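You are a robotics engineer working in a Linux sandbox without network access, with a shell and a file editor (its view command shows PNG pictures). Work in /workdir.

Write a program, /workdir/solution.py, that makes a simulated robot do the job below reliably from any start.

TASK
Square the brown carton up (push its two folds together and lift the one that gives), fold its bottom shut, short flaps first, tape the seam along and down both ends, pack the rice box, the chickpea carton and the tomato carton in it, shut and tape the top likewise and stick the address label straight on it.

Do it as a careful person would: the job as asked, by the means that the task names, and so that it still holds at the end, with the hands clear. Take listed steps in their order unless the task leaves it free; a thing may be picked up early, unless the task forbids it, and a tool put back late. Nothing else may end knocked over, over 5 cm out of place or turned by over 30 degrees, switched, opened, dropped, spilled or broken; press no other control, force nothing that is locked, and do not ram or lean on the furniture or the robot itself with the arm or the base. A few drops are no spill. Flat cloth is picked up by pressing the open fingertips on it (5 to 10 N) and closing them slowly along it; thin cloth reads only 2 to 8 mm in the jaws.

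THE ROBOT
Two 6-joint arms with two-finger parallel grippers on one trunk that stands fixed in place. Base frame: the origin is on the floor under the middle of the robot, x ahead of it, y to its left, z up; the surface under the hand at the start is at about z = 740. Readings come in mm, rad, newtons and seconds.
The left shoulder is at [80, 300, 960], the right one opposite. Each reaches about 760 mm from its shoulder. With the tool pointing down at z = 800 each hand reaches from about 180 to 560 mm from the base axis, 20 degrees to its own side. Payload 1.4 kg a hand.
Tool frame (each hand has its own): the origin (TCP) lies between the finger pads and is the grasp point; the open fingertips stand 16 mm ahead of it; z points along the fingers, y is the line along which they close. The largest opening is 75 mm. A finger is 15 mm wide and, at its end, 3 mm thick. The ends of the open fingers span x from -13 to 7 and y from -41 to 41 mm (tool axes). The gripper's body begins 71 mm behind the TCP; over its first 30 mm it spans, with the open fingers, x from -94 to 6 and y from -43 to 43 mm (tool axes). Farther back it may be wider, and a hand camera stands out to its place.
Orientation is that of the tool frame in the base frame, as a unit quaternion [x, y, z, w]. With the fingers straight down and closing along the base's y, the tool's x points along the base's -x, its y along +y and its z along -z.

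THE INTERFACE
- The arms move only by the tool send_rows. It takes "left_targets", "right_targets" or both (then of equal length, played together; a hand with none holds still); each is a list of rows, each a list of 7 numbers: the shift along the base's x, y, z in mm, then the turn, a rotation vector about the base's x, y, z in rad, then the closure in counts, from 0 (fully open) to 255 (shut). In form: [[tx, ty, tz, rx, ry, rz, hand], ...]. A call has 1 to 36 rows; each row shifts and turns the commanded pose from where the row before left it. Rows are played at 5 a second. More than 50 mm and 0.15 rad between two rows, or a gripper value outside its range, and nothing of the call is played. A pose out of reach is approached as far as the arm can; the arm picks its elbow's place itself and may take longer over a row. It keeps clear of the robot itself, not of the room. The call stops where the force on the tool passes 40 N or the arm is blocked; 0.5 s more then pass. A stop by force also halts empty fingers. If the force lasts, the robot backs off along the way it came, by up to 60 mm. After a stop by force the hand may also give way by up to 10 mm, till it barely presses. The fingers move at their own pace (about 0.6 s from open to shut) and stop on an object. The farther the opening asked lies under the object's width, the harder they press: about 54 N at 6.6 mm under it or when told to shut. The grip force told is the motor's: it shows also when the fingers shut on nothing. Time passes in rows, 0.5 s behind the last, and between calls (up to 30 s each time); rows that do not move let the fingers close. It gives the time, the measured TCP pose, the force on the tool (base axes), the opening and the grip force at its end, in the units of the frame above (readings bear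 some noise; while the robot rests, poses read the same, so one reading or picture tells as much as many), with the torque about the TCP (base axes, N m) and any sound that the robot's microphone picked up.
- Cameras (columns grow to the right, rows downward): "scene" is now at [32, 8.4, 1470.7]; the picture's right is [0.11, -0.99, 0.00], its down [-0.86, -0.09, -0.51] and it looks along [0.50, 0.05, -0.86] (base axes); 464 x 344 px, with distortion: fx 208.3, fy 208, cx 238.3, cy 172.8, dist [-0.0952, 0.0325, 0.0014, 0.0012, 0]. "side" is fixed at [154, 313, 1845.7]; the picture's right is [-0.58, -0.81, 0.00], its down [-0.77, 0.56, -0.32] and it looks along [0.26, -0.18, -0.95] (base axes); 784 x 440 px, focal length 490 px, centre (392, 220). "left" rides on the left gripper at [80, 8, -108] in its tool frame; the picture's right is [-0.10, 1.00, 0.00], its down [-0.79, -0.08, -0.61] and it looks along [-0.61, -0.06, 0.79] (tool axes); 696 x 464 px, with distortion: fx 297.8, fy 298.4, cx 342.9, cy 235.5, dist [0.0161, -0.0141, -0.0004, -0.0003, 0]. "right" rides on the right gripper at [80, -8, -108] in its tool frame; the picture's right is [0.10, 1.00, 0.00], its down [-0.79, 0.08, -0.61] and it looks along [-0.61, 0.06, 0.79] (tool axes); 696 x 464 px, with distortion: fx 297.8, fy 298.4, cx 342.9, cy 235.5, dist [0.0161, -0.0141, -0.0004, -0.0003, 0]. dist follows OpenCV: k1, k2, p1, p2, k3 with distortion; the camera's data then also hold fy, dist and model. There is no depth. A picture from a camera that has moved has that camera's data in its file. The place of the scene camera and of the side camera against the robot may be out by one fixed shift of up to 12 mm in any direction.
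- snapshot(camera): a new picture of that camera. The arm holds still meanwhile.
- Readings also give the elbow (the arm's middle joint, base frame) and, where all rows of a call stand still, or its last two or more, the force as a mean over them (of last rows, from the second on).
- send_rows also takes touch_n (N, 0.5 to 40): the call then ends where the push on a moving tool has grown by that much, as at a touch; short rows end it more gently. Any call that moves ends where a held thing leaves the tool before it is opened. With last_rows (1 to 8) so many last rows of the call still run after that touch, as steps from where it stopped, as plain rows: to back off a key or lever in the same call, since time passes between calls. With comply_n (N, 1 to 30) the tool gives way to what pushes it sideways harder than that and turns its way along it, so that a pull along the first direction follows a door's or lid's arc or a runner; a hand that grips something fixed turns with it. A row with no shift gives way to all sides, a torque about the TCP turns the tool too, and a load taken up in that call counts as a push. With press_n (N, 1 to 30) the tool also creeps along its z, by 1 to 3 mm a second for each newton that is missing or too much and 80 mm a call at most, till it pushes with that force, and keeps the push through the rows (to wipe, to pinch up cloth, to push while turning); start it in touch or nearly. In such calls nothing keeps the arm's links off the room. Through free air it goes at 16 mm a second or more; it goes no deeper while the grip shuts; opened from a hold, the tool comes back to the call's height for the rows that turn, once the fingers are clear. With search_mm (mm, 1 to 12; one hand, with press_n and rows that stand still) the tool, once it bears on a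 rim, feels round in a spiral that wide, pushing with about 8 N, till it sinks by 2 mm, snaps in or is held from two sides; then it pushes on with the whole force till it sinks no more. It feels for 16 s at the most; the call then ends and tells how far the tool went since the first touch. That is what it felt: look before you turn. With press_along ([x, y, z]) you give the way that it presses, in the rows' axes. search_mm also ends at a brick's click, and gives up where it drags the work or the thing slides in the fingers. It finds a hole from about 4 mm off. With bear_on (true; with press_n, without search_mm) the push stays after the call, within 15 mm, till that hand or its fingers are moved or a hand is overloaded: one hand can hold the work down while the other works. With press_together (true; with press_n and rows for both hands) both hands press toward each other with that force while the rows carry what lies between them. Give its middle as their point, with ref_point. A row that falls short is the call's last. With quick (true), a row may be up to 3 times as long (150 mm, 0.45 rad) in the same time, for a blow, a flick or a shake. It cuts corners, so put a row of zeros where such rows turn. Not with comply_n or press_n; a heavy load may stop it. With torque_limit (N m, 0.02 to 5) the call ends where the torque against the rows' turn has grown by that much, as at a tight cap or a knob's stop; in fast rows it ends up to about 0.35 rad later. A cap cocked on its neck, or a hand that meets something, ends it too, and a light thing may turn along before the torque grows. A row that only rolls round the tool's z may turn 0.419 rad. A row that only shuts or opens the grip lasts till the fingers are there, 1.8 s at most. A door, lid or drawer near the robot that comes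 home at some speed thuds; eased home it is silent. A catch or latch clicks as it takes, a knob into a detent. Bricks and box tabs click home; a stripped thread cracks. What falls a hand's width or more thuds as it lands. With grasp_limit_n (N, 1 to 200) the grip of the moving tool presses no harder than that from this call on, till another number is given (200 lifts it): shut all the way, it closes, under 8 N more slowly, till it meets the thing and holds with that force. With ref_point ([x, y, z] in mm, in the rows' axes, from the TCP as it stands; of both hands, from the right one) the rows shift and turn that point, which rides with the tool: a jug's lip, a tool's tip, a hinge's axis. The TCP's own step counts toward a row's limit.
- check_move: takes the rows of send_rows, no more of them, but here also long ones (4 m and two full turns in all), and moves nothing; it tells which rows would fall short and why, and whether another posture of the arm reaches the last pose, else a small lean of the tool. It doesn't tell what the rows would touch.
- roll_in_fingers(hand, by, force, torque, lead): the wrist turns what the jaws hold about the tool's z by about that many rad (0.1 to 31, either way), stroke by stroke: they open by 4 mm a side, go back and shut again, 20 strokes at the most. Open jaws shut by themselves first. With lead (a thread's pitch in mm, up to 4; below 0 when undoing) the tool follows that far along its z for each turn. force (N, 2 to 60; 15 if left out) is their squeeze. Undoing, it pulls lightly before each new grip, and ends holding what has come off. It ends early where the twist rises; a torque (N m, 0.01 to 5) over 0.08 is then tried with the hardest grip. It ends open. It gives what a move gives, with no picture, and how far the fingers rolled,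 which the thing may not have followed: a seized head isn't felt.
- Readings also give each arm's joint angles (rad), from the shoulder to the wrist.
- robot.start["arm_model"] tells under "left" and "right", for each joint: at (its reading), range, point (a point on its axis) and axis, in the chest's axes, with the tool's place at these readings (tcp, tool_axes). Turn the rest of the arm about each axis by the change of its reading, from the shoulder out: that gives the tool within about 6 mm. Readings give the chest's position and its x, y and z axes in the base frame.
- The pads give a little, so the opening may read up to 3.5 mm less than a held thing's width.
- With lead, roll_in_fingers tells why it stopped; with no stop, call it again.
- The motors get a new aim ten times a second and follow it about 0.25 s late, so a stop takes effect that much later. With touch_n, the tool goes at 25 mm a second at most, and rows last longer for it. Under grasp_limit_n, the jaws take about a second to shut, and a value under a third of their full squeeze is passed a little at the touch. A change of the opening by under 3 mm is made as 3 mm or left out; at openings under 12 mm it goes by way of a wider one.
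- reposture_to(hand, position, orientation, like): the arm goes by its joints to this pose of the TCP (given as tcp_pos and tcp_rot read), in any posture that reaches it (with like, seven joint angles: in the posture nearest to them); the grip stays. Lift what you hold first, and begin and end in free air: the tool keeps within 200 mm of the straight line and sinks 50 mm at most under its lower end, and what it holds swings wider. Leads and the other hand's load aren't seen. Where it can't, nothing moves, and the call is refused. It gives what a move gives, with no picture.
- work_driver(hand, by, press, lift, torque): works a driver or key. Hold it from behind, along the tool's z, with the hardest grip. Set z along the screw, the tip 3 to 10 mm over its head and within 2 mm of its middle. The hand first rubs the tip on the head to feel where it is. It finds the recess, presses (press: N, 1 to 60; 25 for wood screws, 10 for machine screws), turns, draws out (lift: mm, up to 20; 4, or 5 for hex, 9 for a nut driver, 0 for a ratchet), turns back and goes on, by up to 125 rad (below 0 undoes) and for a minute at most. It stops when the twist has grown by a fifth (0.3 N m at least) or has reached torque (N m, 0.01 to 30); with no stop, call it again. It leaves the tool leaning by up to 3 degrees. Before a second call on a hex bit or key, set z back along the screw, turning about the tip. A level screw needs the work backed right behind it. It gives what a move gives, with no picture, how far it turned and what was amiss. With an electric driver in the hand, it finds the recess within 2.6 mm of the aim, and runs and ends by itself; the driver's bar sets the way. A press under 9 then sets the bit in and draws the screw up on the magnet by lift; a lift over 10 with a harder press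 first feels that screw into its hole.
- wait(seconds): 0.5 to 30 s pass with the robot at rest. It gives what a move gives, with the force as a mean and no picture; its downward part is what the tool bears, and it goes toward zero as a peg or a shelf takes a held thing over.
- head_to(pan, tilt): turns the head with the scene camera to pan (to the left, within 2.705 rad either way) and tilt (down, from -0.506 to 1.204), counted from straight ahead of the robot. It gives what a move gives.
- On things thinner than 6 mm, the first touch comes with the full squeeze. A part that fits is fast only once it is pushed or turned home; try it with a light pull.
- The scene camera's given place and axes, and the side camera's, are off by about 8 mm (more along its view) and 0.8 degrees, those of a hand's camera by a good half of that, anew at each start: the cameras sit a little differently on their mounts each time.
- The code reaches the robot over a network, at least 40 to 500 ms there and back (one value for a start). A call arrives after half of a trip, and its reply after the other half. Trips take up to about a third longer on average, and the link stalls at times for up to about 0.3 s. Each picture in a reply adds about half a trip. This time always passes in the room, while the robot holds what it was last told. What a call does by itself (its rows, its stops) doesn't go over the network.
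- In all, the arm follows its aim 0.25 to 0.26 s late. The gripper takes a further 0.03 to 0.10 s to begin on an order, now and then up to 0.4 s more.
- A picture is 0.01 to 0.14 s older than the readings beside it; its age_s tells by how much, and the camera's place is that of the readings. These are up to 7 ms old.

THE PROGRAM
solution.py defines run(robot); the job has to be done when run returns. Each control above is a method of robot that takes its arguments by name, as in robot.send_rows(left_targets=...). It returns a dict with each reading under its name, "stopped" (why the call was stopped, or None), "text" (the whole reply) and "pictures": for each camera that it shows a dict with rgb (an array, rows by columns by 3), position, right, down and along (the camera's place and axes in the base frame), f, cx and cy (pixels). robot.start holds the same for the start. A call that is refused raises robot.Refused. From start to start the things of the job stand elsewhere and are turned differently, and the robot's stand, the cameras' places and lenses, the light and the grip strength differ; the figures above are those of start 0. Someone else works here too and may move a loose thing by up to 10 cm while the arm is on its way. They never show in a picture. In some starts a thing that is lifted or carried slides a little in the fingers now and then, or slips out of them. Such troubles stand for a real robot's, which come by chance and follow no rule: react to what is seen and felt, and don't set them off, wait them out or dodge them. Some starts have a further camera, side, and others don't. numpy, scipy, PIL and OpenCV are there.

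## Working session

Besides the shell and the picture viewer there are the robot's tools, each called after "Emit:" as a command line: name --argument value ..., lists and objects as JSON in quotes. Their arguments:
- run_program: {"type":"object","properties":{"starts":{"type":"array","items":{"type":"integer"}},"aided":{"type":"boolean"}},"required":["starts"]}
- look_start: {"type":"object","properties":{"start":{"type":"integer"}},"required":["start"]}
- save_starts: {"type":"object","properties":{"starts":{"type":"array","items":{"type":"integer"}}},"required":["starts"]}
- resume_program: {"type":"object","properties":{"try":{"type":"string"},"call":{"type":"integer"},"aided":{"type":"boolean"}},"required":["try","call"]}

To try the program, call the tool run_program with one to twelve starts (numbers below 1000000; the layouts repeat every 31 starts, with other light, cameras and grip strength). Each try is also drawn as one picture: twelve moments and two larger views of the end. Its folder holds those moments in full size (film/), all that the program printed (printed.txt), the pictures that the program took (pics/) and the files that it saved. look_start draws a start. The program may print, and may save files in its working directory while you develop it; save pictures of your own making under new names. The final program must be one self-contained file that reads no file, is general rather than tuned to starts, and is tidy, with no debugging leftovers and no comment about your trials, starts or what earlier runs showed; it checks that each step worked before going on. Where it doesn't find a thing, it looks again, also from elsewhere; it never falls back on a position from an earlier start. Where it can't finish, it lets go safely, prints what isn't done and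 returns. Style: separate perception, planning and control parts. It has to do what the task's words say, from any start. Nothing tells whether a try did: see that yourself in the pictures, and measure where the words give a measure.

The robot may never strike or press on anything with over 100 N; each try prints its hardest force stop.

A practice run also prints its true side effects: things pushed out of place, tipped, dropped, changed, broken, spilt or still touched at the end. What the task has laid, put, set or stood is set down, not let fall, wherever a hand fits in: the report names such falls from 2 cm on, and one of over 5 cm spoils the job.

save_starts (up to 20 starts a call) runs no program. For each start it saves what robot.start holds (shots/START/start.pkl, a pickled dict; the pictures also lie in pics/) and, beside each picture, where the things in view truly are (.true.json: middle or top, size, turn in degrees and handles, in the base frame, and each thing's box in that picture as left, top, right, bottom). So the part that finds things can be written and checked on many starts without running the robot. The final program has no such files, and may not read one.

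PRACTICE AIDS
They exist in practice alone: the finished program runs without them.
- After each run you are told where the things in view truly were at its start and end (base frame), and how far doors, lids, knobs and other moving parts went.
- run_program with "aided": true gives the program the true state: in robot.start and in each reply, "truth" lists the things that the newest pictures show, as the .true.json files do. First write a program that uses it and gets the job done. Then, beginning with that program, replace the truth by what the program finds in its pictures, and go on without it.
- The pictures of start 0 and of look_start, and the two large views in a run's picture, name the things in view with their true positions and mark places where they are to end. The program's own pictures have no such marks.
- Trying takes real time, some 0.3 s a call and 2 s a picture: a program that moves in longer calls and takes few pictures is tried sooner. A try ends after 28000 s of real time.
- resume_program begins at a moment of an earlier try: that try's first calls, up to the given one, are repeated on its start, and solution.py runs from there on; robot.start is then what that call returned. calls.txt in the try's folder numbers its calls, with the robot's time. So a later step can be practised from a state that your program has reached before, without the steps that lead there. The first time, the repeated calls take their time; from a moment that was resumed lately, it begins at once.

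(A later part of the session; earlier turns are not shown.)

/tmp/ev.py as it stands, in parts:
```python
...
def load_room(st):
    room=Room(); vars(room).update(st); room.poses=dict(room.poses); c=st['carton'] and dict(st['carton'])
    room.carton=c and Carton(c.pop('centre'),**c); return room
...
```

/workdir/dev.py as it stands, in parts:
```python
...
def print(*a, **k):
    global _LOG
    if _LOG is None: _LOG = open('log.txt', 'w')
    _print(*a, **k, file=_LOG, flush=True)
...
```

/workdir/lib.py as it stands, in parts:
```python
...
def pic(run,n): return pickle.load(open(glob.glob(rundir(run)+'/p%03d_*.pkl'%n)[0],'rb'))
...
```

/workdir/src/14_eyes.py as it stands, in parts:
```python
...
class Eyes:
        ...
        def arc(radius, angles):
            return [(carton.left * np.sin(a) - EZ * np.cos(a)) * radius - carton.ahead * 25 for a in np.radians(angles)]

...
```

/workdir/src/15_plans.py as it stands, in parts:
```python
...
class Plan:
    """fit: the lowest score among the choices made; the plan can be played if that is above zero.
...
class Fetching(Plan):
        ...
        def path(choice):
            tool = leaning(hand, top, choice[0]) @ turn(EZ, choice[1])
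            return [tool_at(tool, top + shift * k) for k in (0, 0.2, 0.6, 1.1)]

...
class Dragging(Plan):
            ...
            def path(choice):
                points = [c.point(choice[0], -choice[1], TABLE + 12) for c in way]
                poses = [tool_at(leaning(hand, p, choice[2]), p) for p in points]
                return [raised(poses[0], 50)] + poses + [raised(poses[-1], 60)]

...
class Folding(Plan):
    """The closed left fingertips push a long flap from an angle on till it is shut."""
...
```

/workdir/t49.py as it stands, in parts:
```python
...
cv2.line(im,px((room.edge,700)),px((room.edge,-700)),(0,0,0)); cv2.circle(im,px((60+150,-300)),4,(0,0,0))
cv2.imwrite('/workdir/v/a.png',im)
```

```bash
cd /workdir && awk '/MARK.*step 6/,0' runs/076_start207/log.txt | grep -v picture | cut -c1-170 | sed -E 's/ +/ /g' | sed -n 74,130p | grep -vE "^ (roller|saw)" ; awk '/MARK.*step 5/,/MARK.*step 6/' runs/076_start207/log.txt | grep -v picture | cut -c1-190 | sed -E 's/ +/ /g' | tail -32
```

```text
233 t492.1 | r [426 -655 813] e[-0.5 -0. 0.6] r[0 0 0] F[0 0 0] o59.8 
235 t494.3 | r [427 -656 767] e[0.5 -0.1 0.1] r[0 0 0] F[0 1 1] o59.8 
236 t496.4 | r [427 -656 767] e[0.3 0.5 -0.2] r[0 0 0] F[0 -2 3] o22.0 
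237 t497.9 | r [433 -654 843] e[-5.5 -2.9 -7. ] r[0 2 0] F[-1 1 -4] o22.0 
 plan Taping -1.35
!!! Failure('no way found for taping')
238 t499.5 | r [432 -653 897] e[-4.9 -0.6 -5. ] r[-1 2 0] F[2 -1 -4] o22.0 
239 t500.9 | r [426 -656 835] e[-1.4 -7.8 -2.8] r[-2 1 -1] F[-3 3 -4] o22.0 
240 t502.4 | r [427 -657 782] e[-9.1 -0.9 -9.3] r[0 2 0] F[0 2 -3] o22.0 
241 t503.6 | r [418 -657 770] e[0. 0. 0.] r[0 0 0] F[1 -1 -1] o22.0 TOUCH1r
 rests 5.800002353329091
242 t505.3 | r [418 -657 770] e[0. -0.7 0.9] r[0 0 0] F[0 0 0] o59.8 
243 t506.8 | r [421 -660 839] e[-1.6 -1.1 0.8] r[0 0 0] F[-2 2 1] o59.8 
244 t512.3 | r [230 -520 990] e[1.1 1.2 0.5] r[0 0 0] F[0 -1 0] o59.8 
 plan Carrying 1.0
245 t516.8 | l [448 95 901] e[-2.6 1.7 0.3] r[0 0 0] F[0 0 1] o0.0 
246 t520.3 | r [440 -253 901] e[1.2 -0.6 0.7] r[0 0 0] F[0 -1 1] o0.0 
 moved=False tip 90 [448.4 -78.3] 89.4 (50.0, 50.0) (5600 0.79 0.71) (5600 0.79 0.71) ERR [16.6 2.7] 0.2 miss 2 bbf=34 btf=1 bw=92 fbf=50 ftf=1 lbf=95 ltf=1 lw=87 rbf
248 t522.3 | l [447 65 901] e[0.9 -2. 0.3] r[0 0 -1] F[-1 0 0] o0.0 | r [440 -223 901] e[-1.1 0.9 -0.6] r[0 0 0] F[2 -1 0] o0.0 
249 t524.4 | l [451 52 896] e[0. 0. 0.] r[0 0 0] F[-2 6 1] o0.0 | r [443 -212 896] e[0. 0. 0.] r[0 0 0] F[0 -6 1] o0.0 
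250 t525.9 | l [449 36 904] e[0. 0. 0.] r[0 0 0] F[0 5 -1] o0.0 | r [459 -226 908] e[0. 0. 0.] r[0 0 0] F[0 -6 -1] o0.0 
251 t527.5 | l [450 16 891] e[0. 0. 0.] r[0 0 0] F[-2 7 2] o0.0 | r [477 -243 894] e[0. 0. 0.] r[0 0 0] F[-1 -7 3] o0.0 
252 t528.6 | l [450 16 887] e[0. 0. 0.] r[0 0 0] F[0 8 1] o0.0 | r [478 -243 891] e[0. 0. 0.] r[0 0 0] F[1 -7 2] o0.0 
 spans [241 239 238 237]
253 t531.0 | l [441 61 901] e[-0.8 -13.4 9.8] r[-3 -1 -2] F[1 0 0] o0.0 | r [474 -285 901] e[-8.9 12.8 6. ] r[4 2 1] F[0 0 0] o0.0 
 C=0 tip 90 [ 456.3 -110.6] 95.8 (50.0, 50.0) (5521 0.78 0.65) ERR [16. 1.4] -0.2 miss 2 bbf=34 btf=1 bw=92 fbf=50 ftf=0 lbf=95 ltf=1 lw=87 rbf=90
255 t535.7 | l [230 520 990] e[-1.9 2.5 -1. ] r[0 0 0] F[1 1 1] o0.0 
256 t539.4 | r [230 -520 990] e[-0.2 1. -0.8] r[0 -1 0] F[0 0 0] o0.0 
 C=0 tip 90 [ 456.2 -110.1] 95.7 (50.0, 50.0) (5300 0.75 0.67) ERR [15. 0.8] -0.3 miss 1 rbf=90
 plan Taking 0.97
259 t546.2 | r [412 -659 839] e[2.1 1.3 1.5] r[1 0 0] F[-2 1 0] o59.5 
261 t548.0 | r [417 -654 814] e[-0.1 -0.2 -0.8] r[0 0 0] F[0 -1 1] o59.5 
263 t550.2 | r [418 -655 768] e[-2. -0.3 1.4] r[0 0 0] F[0 0 0] o59.5 
264 t552.3 | r [418 -655 768] e[-1.3 -0. 2.1] r[0 0 0] F[0 -2 6] o22.0 
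265 t553.8 | r [423 -652 844] e[-5.3 -2.9 -7.1] r[-1 2 0] F[1 0 -5] o22.0 
 plan Taping 0.85
266 t561.5 | r [584 -400 1010] e[-5.5 -2.2 -22. ] r[2 4 0] F[0 0 -4] o22.0 
267 t563.0 | r [584 -400 967] e[-2. 3.6 -19. ] r[1 4 0] F[0 0 -4] o22.0 
268 t566.5 | r [583 -399 902] e[0. 0. 0.] r[0 0 0] F[1 -1 -1] o22.0 TOUCH2r
 ROLLER seen [-226.4 103.2 -175.8] 0.65 true [-215. 112.3 -173.9] carton off [ -0.3 -16. ] 0.3
270 t570.4 | r [482 -360 1111] e[-1.7 -1. -18.5] r[0 4 0] F[0 0 -4] o22.0 
271 t576.1 | l [450 -48 1018] e[2.5 -1.8 0.5] r[0 0 0] F[-2 2 -1] o74.9 
272 t579.2 | l [440 -36 925] e[20. -9.9 22.9] r[-4 -6 -1] F[-2 4 17] o74.9 
273 t580.5 | l [434 -26 913] e[29.1 -18. 30.3] r[-6 -9 -1] F[-1 3 20] o74.9 
274 t581.7 | l [434 -26 915] e[29.7 -18.6 29.6] r[-6 -10 -1] F[-1 3 19] o74.9 
275 t583.0 | r [480 -337 1101] e[-2.5 1.1 -21.9] r[1 4 0] F[1 -1 -4] o22.0 
 ROLLER seen [-146.4 -3.7 -1. ] 1.31 true [-147.8 14.5 -0.8] carton off [ -0.8 -25.9] 1.7
277 t585.3 | r [485 -347 1051] e[-2.4 -0.1 -20.5] r[1 4 0] F[0 0 -3] o22.0 
278 t587.0 | r [482 -319 1052] e[-2. -2.7 -20.6] r[0 4 -1] F[1 -1 -5] o22.0 
150 t310.3 | l [525 16 940] e[0.9 -2.8 11.6] r[-1 -3 0] F[-1 1 5] o2.8 
 peek [-3.3 0.5] -0.9 tilt 90 bbf=74 btf=1 bw=92 fbf=50 ftf=0 lbf=95 ltf=1 lw=88 rbf=91 rw=88
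152 t312.6 | l [545 18 971] e[1.4 -2.4 5.3] r[0 -2 -1] F[-2 1 1] o2.8 
153 t314.4 | l [545 18 971] e[0.6 -1.9 1. ] r[1 -1 0] F[0 0 -1] o35.7 
154 t315.9 | l [541 72 971] e[0.5 -0.8 -2.8] r[1 1 0] F[2 0 0] o35.7 
155 t322.2 | l [230 520 990] e[1.1 -0.3 -0.4] r[1 0 -1] F[0 1 0] o35.7 
 C=0 tip 90 [513.3 -96.3] 93.8 (50.0, 40.0) (4904 0.75 0.91) (4246 0.57 0.74) ERR [4.6 3.9] 0.4 miss 1 rw=87
 plan Carrying 1.0
157 t327.0 | l [498 77 901] e[-4.5 -2.8 1.2] r[0 0 0] F[-2 1 1] o0.0 
158 t330.6 | r [520 -270 901] e[-2.5 -2.6 -1.6] r[-1 0 0] F[0 -1 1] o0.0 
 moved=False tip 90 [513. -96.4] 93.7 (50.0, 40.0) (5099 0.78 0.89) (5099 0.78 0.89) ERR [5. 4.4] 0.4 miss 2 bbf=37 bw=92 fbf=50 ftf=0 lbf=95 ltf=1 lw=87 rbf=91 rtf=0 rw=87
160 t332.5 | l [500 47 901] e[1.7 0.4 -0.2] r[0 0 0] F[-1 1 -1] o0.0 | r [519 -240 901] e[2.2 0.6 0.6] r[1 0 0] F[1 -1 0] o0.0 
161 t334.6 | l [506 36 897] e[0. 0. 0.] r[0 0 0] F[-2 6 1] o0.0 | r [524 -229 897] e[0. 0. 0.] r[0 0 0] F[1 -5 0] o0.0 
162 t336.1 | l [484 30 904] e[0. 0. 0.] r[0 0 0] F[2 5 -2] o0.0 | r [505 -232 909] e[0. 0. 0.] r[0 0 0] F[2 -6 0] o0.0 
163 t337.7 | l [452 18 896] e[0. 0. 0.] r[0 0 0] F[-1 7 1] o0.0 | r [481 -242 899] e[0. 0. 0.] r[0 0 0] F[1 -7 2] o0.0 
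164 t339.0 | l [452 17 888] e[0. 0. 0.] r[0 0 0] F[0 5 1] o0.0 | r [482 -242 891] e[0. 0. 0.] r[0 0 0] F[1 -7 3] o0.0 
 spans [241 239 238 238]
165 t341.3 | l [441 61 901] e[-2.5 -12.7 7.6] r[-3 -1 -2] F[1 0 0] o0.0 | r [474 -285 901] e[-10.2 14.1 5.7] r[4 3 1] F[-2 0 0] o0.0 
 C=0 tip 90 [ 454.7 -106.6] 95.2 (50.0, 40.0) (5500 0.77 0.86) ERR [6.2 3.8] -0.0 miss 2 bbf=37 btf=0 bw=92 fbf=50 lbf=95 ltf=1 lw=87 rbf=91 rtf=0 rw=87
167 t346.1 | l [230 520 990] e[3.2 0.3 2.9] r[-1 0 0] F[0 -1 -1] o0.0 
168 t349.8 | r [230 -520 990] e[-2. -0.1 0.2] r[0 0 0] F[1 0 0] o0.0 
 plan Folding 0.74
169 t354.5 | l [528 -8 1014] e[-2.5 3.2 -2. ] r[1 0 0] F[0 -1 1] o0.0 
 moved=False tip 90 [ 454.8 -105.9] 95.2 (50.0, 40.0) (5362 0.75 0.85) (5362 0.75 0.85) ERR [6.4 4.2] 0.1 miss 2 bbf=37 btf=0 bw=92 fbf=50 ftf=0 lbf=95 ltf=1 lw=87 rbf=91 rw=87
171 t357.9 | l [470 -6 925] e[5.5 -13.6 23.6] r[-5 -2 -1] F[-1 4 12] o0.0 
172 t359.2 | l [463 3 911] e[9.5 -22.5 35.6] r[-8 -3 -2] F[0 4 16] o0.0 
173 t360.3 | l [464 3 921] e[9.3 -20.8 27.8] r[-7 -3 -1] F[-1 -1 9] o0.0 
 peek [-15.4 -44.8] 10.2 tilt 90 bbf=37 btf=0 bw=92 fbf=50 ftf=1 lbf=95 ltf=1 lw=87 rbf=91 rw=87
175 t362.6 | l [474 -13 1012] e[-0.6 -2.6 -1.1] r[-1 1 0] F[-1 0 -1] o0.0 
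176 t367.8 | l [230 520 990] e[-0.1 0. 2.4] r[1 0 0] F[2 0 0] o0.0 
 C=0 tip 90 [ 412.9 -122.5] 106.4 (50.0, 50.0) (5034 0.67 0.70) ERR [1.8 2. ] 0.6 miss 1 fbf=50 rbf=91 rtf=0 rw=87
=== MARK 177 step 6 tape the bottom t 368
```

```bash
cd /workdir && cat > /tmp/crop.py <<'E'
import cv2,numpy as np,glob,sys
# crop.py x0 y0 x1 y1 zoom cols run:n ...
x0,y0,x1,y1=map(int,sys.argv[1:5]); z=float(sys.argv[5]); cols=int(sys.argv[6]); ims=[]
for a in sys.argv[7:]:
    r,n=a.split(':'); im=cv2.imread(glob.glob(f'/workdir/runs/{r}*/p{int(n):03d}_*.jpg')[0])[y0:y1,x0:x1]
    im=cv2.resize(im,None,fx=z,fy=z,interpolation=cv2.INTER_CUBIC); cv2.putText(im,a[-7:],(3,14),0,0.5,(255,255,255)); ims.append(im)
while len(ims)%cols: ims.append(ims[0]*0)
cv2.imwrite('/workdir/v/a.png',np.vstack([np.hstack(ims[k:k+cols]) for k in range(0,len(ims),cols)]))
E
cp /tmp/crop.py /tmp/ev.py . ; python3 crop.py 170 50 370 200 2.3 3 076_start207:170 076_start207:174 076_start207:209 076_start207:276 076_start207:202 076_start207:269; awk '/MARK.*step 5/,/MARK.*step 6/' runs/076_start202/log.txt | grep -v picture | cut -c1-190 | sed -E 's/ +/ /g' | tail -11;  awk '/MARK.*step 6/,0' runs/076_start207/log.txt | grep -v picture | cut -c1-170 | sed -E 's/ +/ /g' | sed -n 131,150p
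```

```text
 plan Folding 0.78
159 t384.2 | l [528 -11 1014] e[-1. 1.4 1.3] r[0 0 0] F[-3 1 0] o0.0 
 moved=False tip 90 [ 456.5 -109.6] 96.0 (50.0, 40.0) (6880 0.88 0.83) (6880 0.88 0.83) ERR [6.1 0.9] -0.2 miss 2 bbf=39 btf=0 bw=92 fbf=51 ftf=0 lbf=96 ltf=1 lw=87 rbf=99 rw=87
161 t388.4 | l [469 -10 925] e[4.3 -10.4 19.5] r[-4 -2 -1] F[-1 1 9] o0.0 
162 t390.0 | l [463 -1 911] e[9.3 -19.5 31.7] r[-8 -3 -1] F[0 3 17] o0.0 
163 t391.5 | l [463 -1 916] e[9.3 -18.9 27.3] r[-7 -3 -1] F[-1 0 10] o0.0 
 peek [ -8.7 -45.9] 10.3 tilt 90 bbf=39 btf=0 bw=92 fbf=51 ftf=1 lbf=96 ltf=1 lw=87 rbf=99 rtf=0 rw=87
165 t394.4 | l [474 -17 1012] e[0.2 -0.9 -2.5] r[0 0 0] F[0 0 0] o0.0 
166 t399.8 | l [230 520 990] e[0.2 -0.3 1.8] r[0 0 0] F[1 1 0] o0.0 
 C=0 tip 90 [ 415.3 -124.6] 107.4 (50.0, 50.0) (7138 0.82 0.73) ERR [ 4. -2.1] 0.4 miss 2 fbf=51 ftf=1 rbf=99 rtf=0 rw=87
=== MARK 167 step 6 tape the bottom t 400
 roller [-134.2 1.8 -50. ] off [ 9. -3. -14.4]
279 t588.8 | r [477 -301 1045] e[2.2 -20.5 -15.3] r[-7 2 -5] F[0 -6 -3] o22.0 
 roller [-126.8 -2.4 -47.6] off [ 9. -3. -14.4]
280 t590.1 | r [476 -293 1046] e[2.9 -24.8 -15.8] r[-8 2 -6] F[0 -7 -3] o22.0 
 roller [-134. -0.4 -48.6] off [ 17.7 -3. -14.4]
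281 t592.9 | r [476 -291 1085] e[2.2 -23.1 -21.8] r[-8 3 -6] F[-1 -6 -5] o22.0 
 roller [-132. -4.4 -15.7] off [ 19.2 -3. -14.4]
 NO RIP
282 t596.0 | r [482 -315 1052] e[-3.2 -0.3 -21.4] r[0 5 0] F[1 -1 -4] o22.0 
 roller [-137.6 -0.3 -50.7] off [ 19.2 -3. -14.4]
283 t598.1 | r [474 -284 1045] e[3.4 -28.5 -15.4] r[-10 1 -7] F[0 -9 -3] o22.0 
 roller [-130.4 -3.1 -49.2] off [ 19.2 -3. -14.4]
284 t600.9 | r [474 -284 1083] e[3.2 -25.8 -24. ] r[-10 3 -6] F[-2 -8 -6] o22.0 
 roller [-126. -8.7 -18.1] off [ 19.2 -3. -14.4]
285 t602.2 | l [464 -45 945] e[3.8 -1.6 5. ] r[-1 -2 0] F[0 1 6] o74.9 | r [480 -310 1081] e[-1.7 -3.8 -20.1] r[-1 5 -1] F[0 -1 -3] o22.0 
286 t603.7 | l [464 -45 990] e[-1.9 0.9 0.6] r[0 0 0] F[-1 0 -1] o74.9 
287 t608.9 | l [230 520 990] e[1.8 0.4 -1.2] r[0 0 0] F[0 0 0] o74.9 
288 t610.6 | r [484 -351 1191] e[-3. 2.9 -21.7] r[1 4 0] F[-1 -1 -5] o22.0 
!!! Failure('the tape does not run')
!!! ile "solution.py", line 2620, in steps
```

View /workdir/v/a.png

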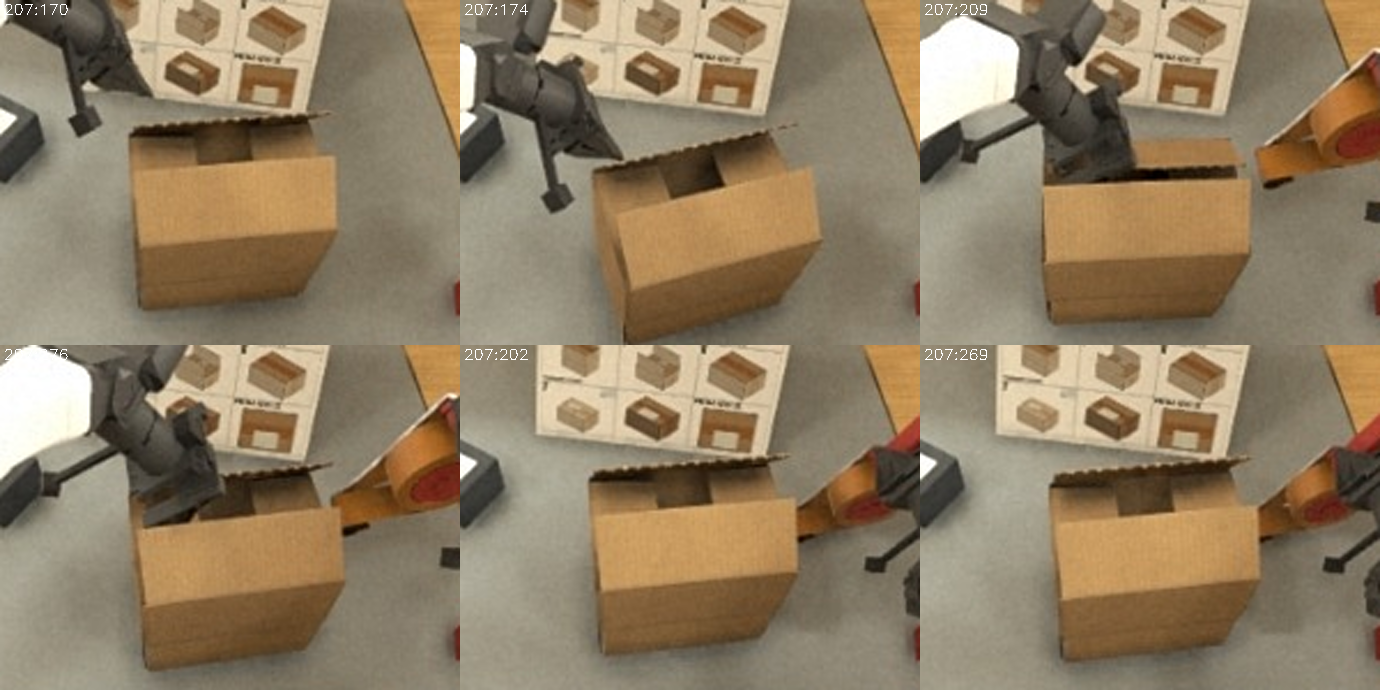

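```bash
cd /workdir && cat > /tmp/t5.py <<'E'
exec(open('/tmp/ev.py').read())
import re
ch={}
oc=Plan.choose
def choose(s,c,f):
    r=oc(s,c,f); ch['c']=r; return r
Plan.choose=choose
for run in sorted(glob.glob('/workdir/runs/0[67]*')):
    r=os.path.basename(run)
    if r<'068': continue
    L=open(run+'/log.txt').read()
    for m in re.finditer(r'plan Folding ([\d.]+)\n[^\n]*\n(\d+) picture scene\n   moved=False[^\n]*ERR \[([^\]]*)\][^\n]*\n(?:[^\n]*\n){4}   peek ([^\n]*)',L):
        try: d=pic(r,int(m[2]))
        except: continue
        room=load_room(d['room']); c=room.carton; away=-1 if c.long[0]<50 else 1
        P=Folding(room,away); key={(90,-1):'fbf',(90,1):'bbf',(270,-1):'btf',(270,1):'ftf'}[c.tip,away]
        R=P.arc[0][1]
        print(r[4:],c.tip,away,c.centre[:2].round(),ch['c'],'z',np.round([R[:,2]@c.left*100,R[:,2]@c.ahead*100,R[2,2]*100]),'err',m[3].split()[0],'|',m[4].split('tilt')[0],re.findall(r'\w[bt]f=[3-9]\d',m[4])[:4])
E
python3 /tmp/t5.py | cut -c1-170
```

```text
start124 90 -1 [ 459. -105.] (15, 30, -90) z [-22.  50. -84.] err 2.2 | [-7.4 -0.5] -0.7  ['fbf=90', 'lbf=92', 'rbf=95']
start124 90 1 [ 464. -106.] (58, 15, -90) z [-82.  26. -51.] err 2.8 | [ -5.  -20.2] 1.8  ['bbf=90', 'fbf=49', 'lbf=92', 'rbf=95']
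start126 90 -1 [ 478. -104.] (15, 30, -90) z [-22.  50. -84.] err 5.2 | [-2.7  1.5] -1.4  ['fbf=90', 'lbf=95', 'rbf=99']
start126 90 1 [ 493. -101.] (58, 15, -90) z [-82.  26. -51.] err 5. | [ -5.5 -15.4] 2.0  ['bbf=90', 'fbf=50', 'lbf=95', 'rbf=99']
start148 90 -1 [ 464. -113.] (15, 30, -90) z [-22.  50. -84.] err 7. | [-1.3 -8.3] -0.6  ['fbf=90', 'lbf=92', 'rbf=94']
start148 90 1 [ 476. -110.] (58, 15, -90) z [-82.  26. -51.] err 8.4 | [ -2.4 -21.2] 1.7  ['bbf=90', 'fbf=49', 'lbf=92', 'rbf=94']
start148 270 1 [441.  -5.] (30, 15, -90) z [-48.  26. -84.] err 5.3 | [ 0.2 -5.1] 0.3  ['bbf=90', 'btf=48', 'fbf=90', 'ftf=90']
start157 90 -1 [ 485. -100.] (15, 30, -90) z [-22.  50. -84.] err 5.9 | [-4.5  2.7] -1.3  ['fbf=90', 'lbf=94', 'rbf=98']
start157 90 1 [502. -96.] (45, 30, -90) z [-61.  50. -61.] err 5.4 | [ -7.9 -16.8] 1.9  ['bbf=90', 'fbf=50', 'lbf=94', 'rbf=97']
start157 270 1 [465.  -2.] (30, 15, -45) z [-48.  26. -84.] err 5.2 | [ 0. -5.] 0.3  ['bbf=90', 'btf=50', 'fbf=90', 'ftf=90']
start160 90 -1 [ 500. -103.] (15, 30, -90) z [-22.  50. -84.] err 6.7 | [-0.8  5.4] -1.4  ['fbf=90', 'lbf=93', 'rbf=93']
start202 90 -1 [ 481. -104.] (15, 30, -90) z [-22.  50. -84.] err 6.5 | [ 0.9 -1.4] -0.8  ['fbf=90', 'lbf=97']
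start202 90 1 [ 456. -111.] (45, 15, -90) z [-68.  26. -68.] err 6.1 | [ -8.7 -45.9] 10.3  ['bbf=39', 'fbf=51', 'lbf=96', 'rbf=99']
start203 90 -1 [ 461. -104.] (15, 30, -90) z [-22.  50. -84.] err 4.3 | [-3.6  0.6] -1.1  ['fbf=90', 'lbf=92', 'rbf=93']
start203 90 1 [ 469. -103.] (58, 15, -90) z [-82.  26. -51.] err 5.4 | [ -5.3 -17.5] 2.5  ['bbf=90', 'fbf=49', 'lbf=92', 'rbf=93']
start204 90 -1 [ 466. -108.] (15, 30, -90) z [-22.  50. -84.] err 1.2 | [-2.7  3.9] 0.4  ['fbf=90', 'lbf=93', 'rbf=94']
start204 90 1 [ 471. -107.] (58, 15, -90) z [-82.  26. -51.] err 1.6 | [-4.6 -9.8] 1.0  ['bbf=90', 'fbf=50', 'lbf=93', 'rbf=94']
start205 90 -1 [ 474. -105.] (15, 30, -90) z [-22.  50. -84.] err 4.8 | [-0.4  4.7] -1.4  ['fbf=90', 'lbf=94', 'rbf=92']
start205 90 1 [ 490. -103.] (58, 15, -90) z [-82.  26. -51.] err 5. | [ -1.6 -16.4] 4.0  ['bbf=90', 'fbf=50', 'lbf=94', 'rbf=92']
start207 90 -1 [493. -99.] (15, 30, -90) z [-22.  50. -84.] err 5.8 | [-4.7  3. ] -0.5  ['fbf=90', 'lbf=95', 'rbf=92']
start207 90 1 [ 455. -107.] (45, 15, -90) z [-68.  26. -68.] err 6.4 | [-15.4 -44.8] 10.2  ['bbf=37', 'fbf=50', 'lbf=95', 'rbf=91']
```

```bash
cd /workdir; ls; wc src/*.py; cat mk.sh; cat e.py
```

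```text
__pycache__
crop.py
dev.py
dry.py
dryall.sh
e.py
e1.py
e_full.py
e_gun.py
e_r.py
ed.py
ev.py
exp_head.py
kin.py
lg.sh
lib.py
mk.sh
ov.sh
p1.py
p2.py
p3.py
p4.py
p5.py
pics
plib.py
ptest.py
rl.sh
runs
shots
show.py
solution.py
src
src_old
src_v2
src_v3
src_v4
src_v5
src_v6
start0
t1.py
t10.py
t11.py
t12.py
t13.py
t14.py
t15.py
t16.py
t17.py
t18.py
t19.py
t2.py
t20.py
t21.py
t22.py
t23.py
t24.py
t25.py
t26.py
t27.py
t28.py
t29.py
t3.py
t30.py
t31.py
t32.py
t33.py
t34.py
t35.py
t36.py
t37.py
t38.py
t39.py
t4.py
t40.py
t41.py
t42.py
t43.py
t44.py
t45.py
t46.py
t47.py
t48.py
t49.py
t5.py
t6.py
t60.py
t61.py
t62.py
t63.py
t64.py
t65.py
t66.py
t67.py
t68.py
t69.py
t7.py
t70.py
t8.py
t9.py
tools_mont.py
v
   133    715   4866 src/00_base.py
   179   1271  10015 src/05_camera.py
   143    850   6309 src/10_shapes.py
   171   1245   9267 src/12_things.py
   307   2144  16639 src/14_eyes.py
   632   4076  32053 src/15_plans.py
   166    915   7837 src/20_control.py
   719   3290  33431 src/30_job.py
    16     61    535 src/40_run.py
  2466  14567 120952 total
#!/bin/bash
cd /workdir; cat src/*.py dev.py e.py > solution.py; python3 -m py_compile solution.py
def exp(robot):
    steps(Job(robot), tries=1 if DRY else 3)
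```

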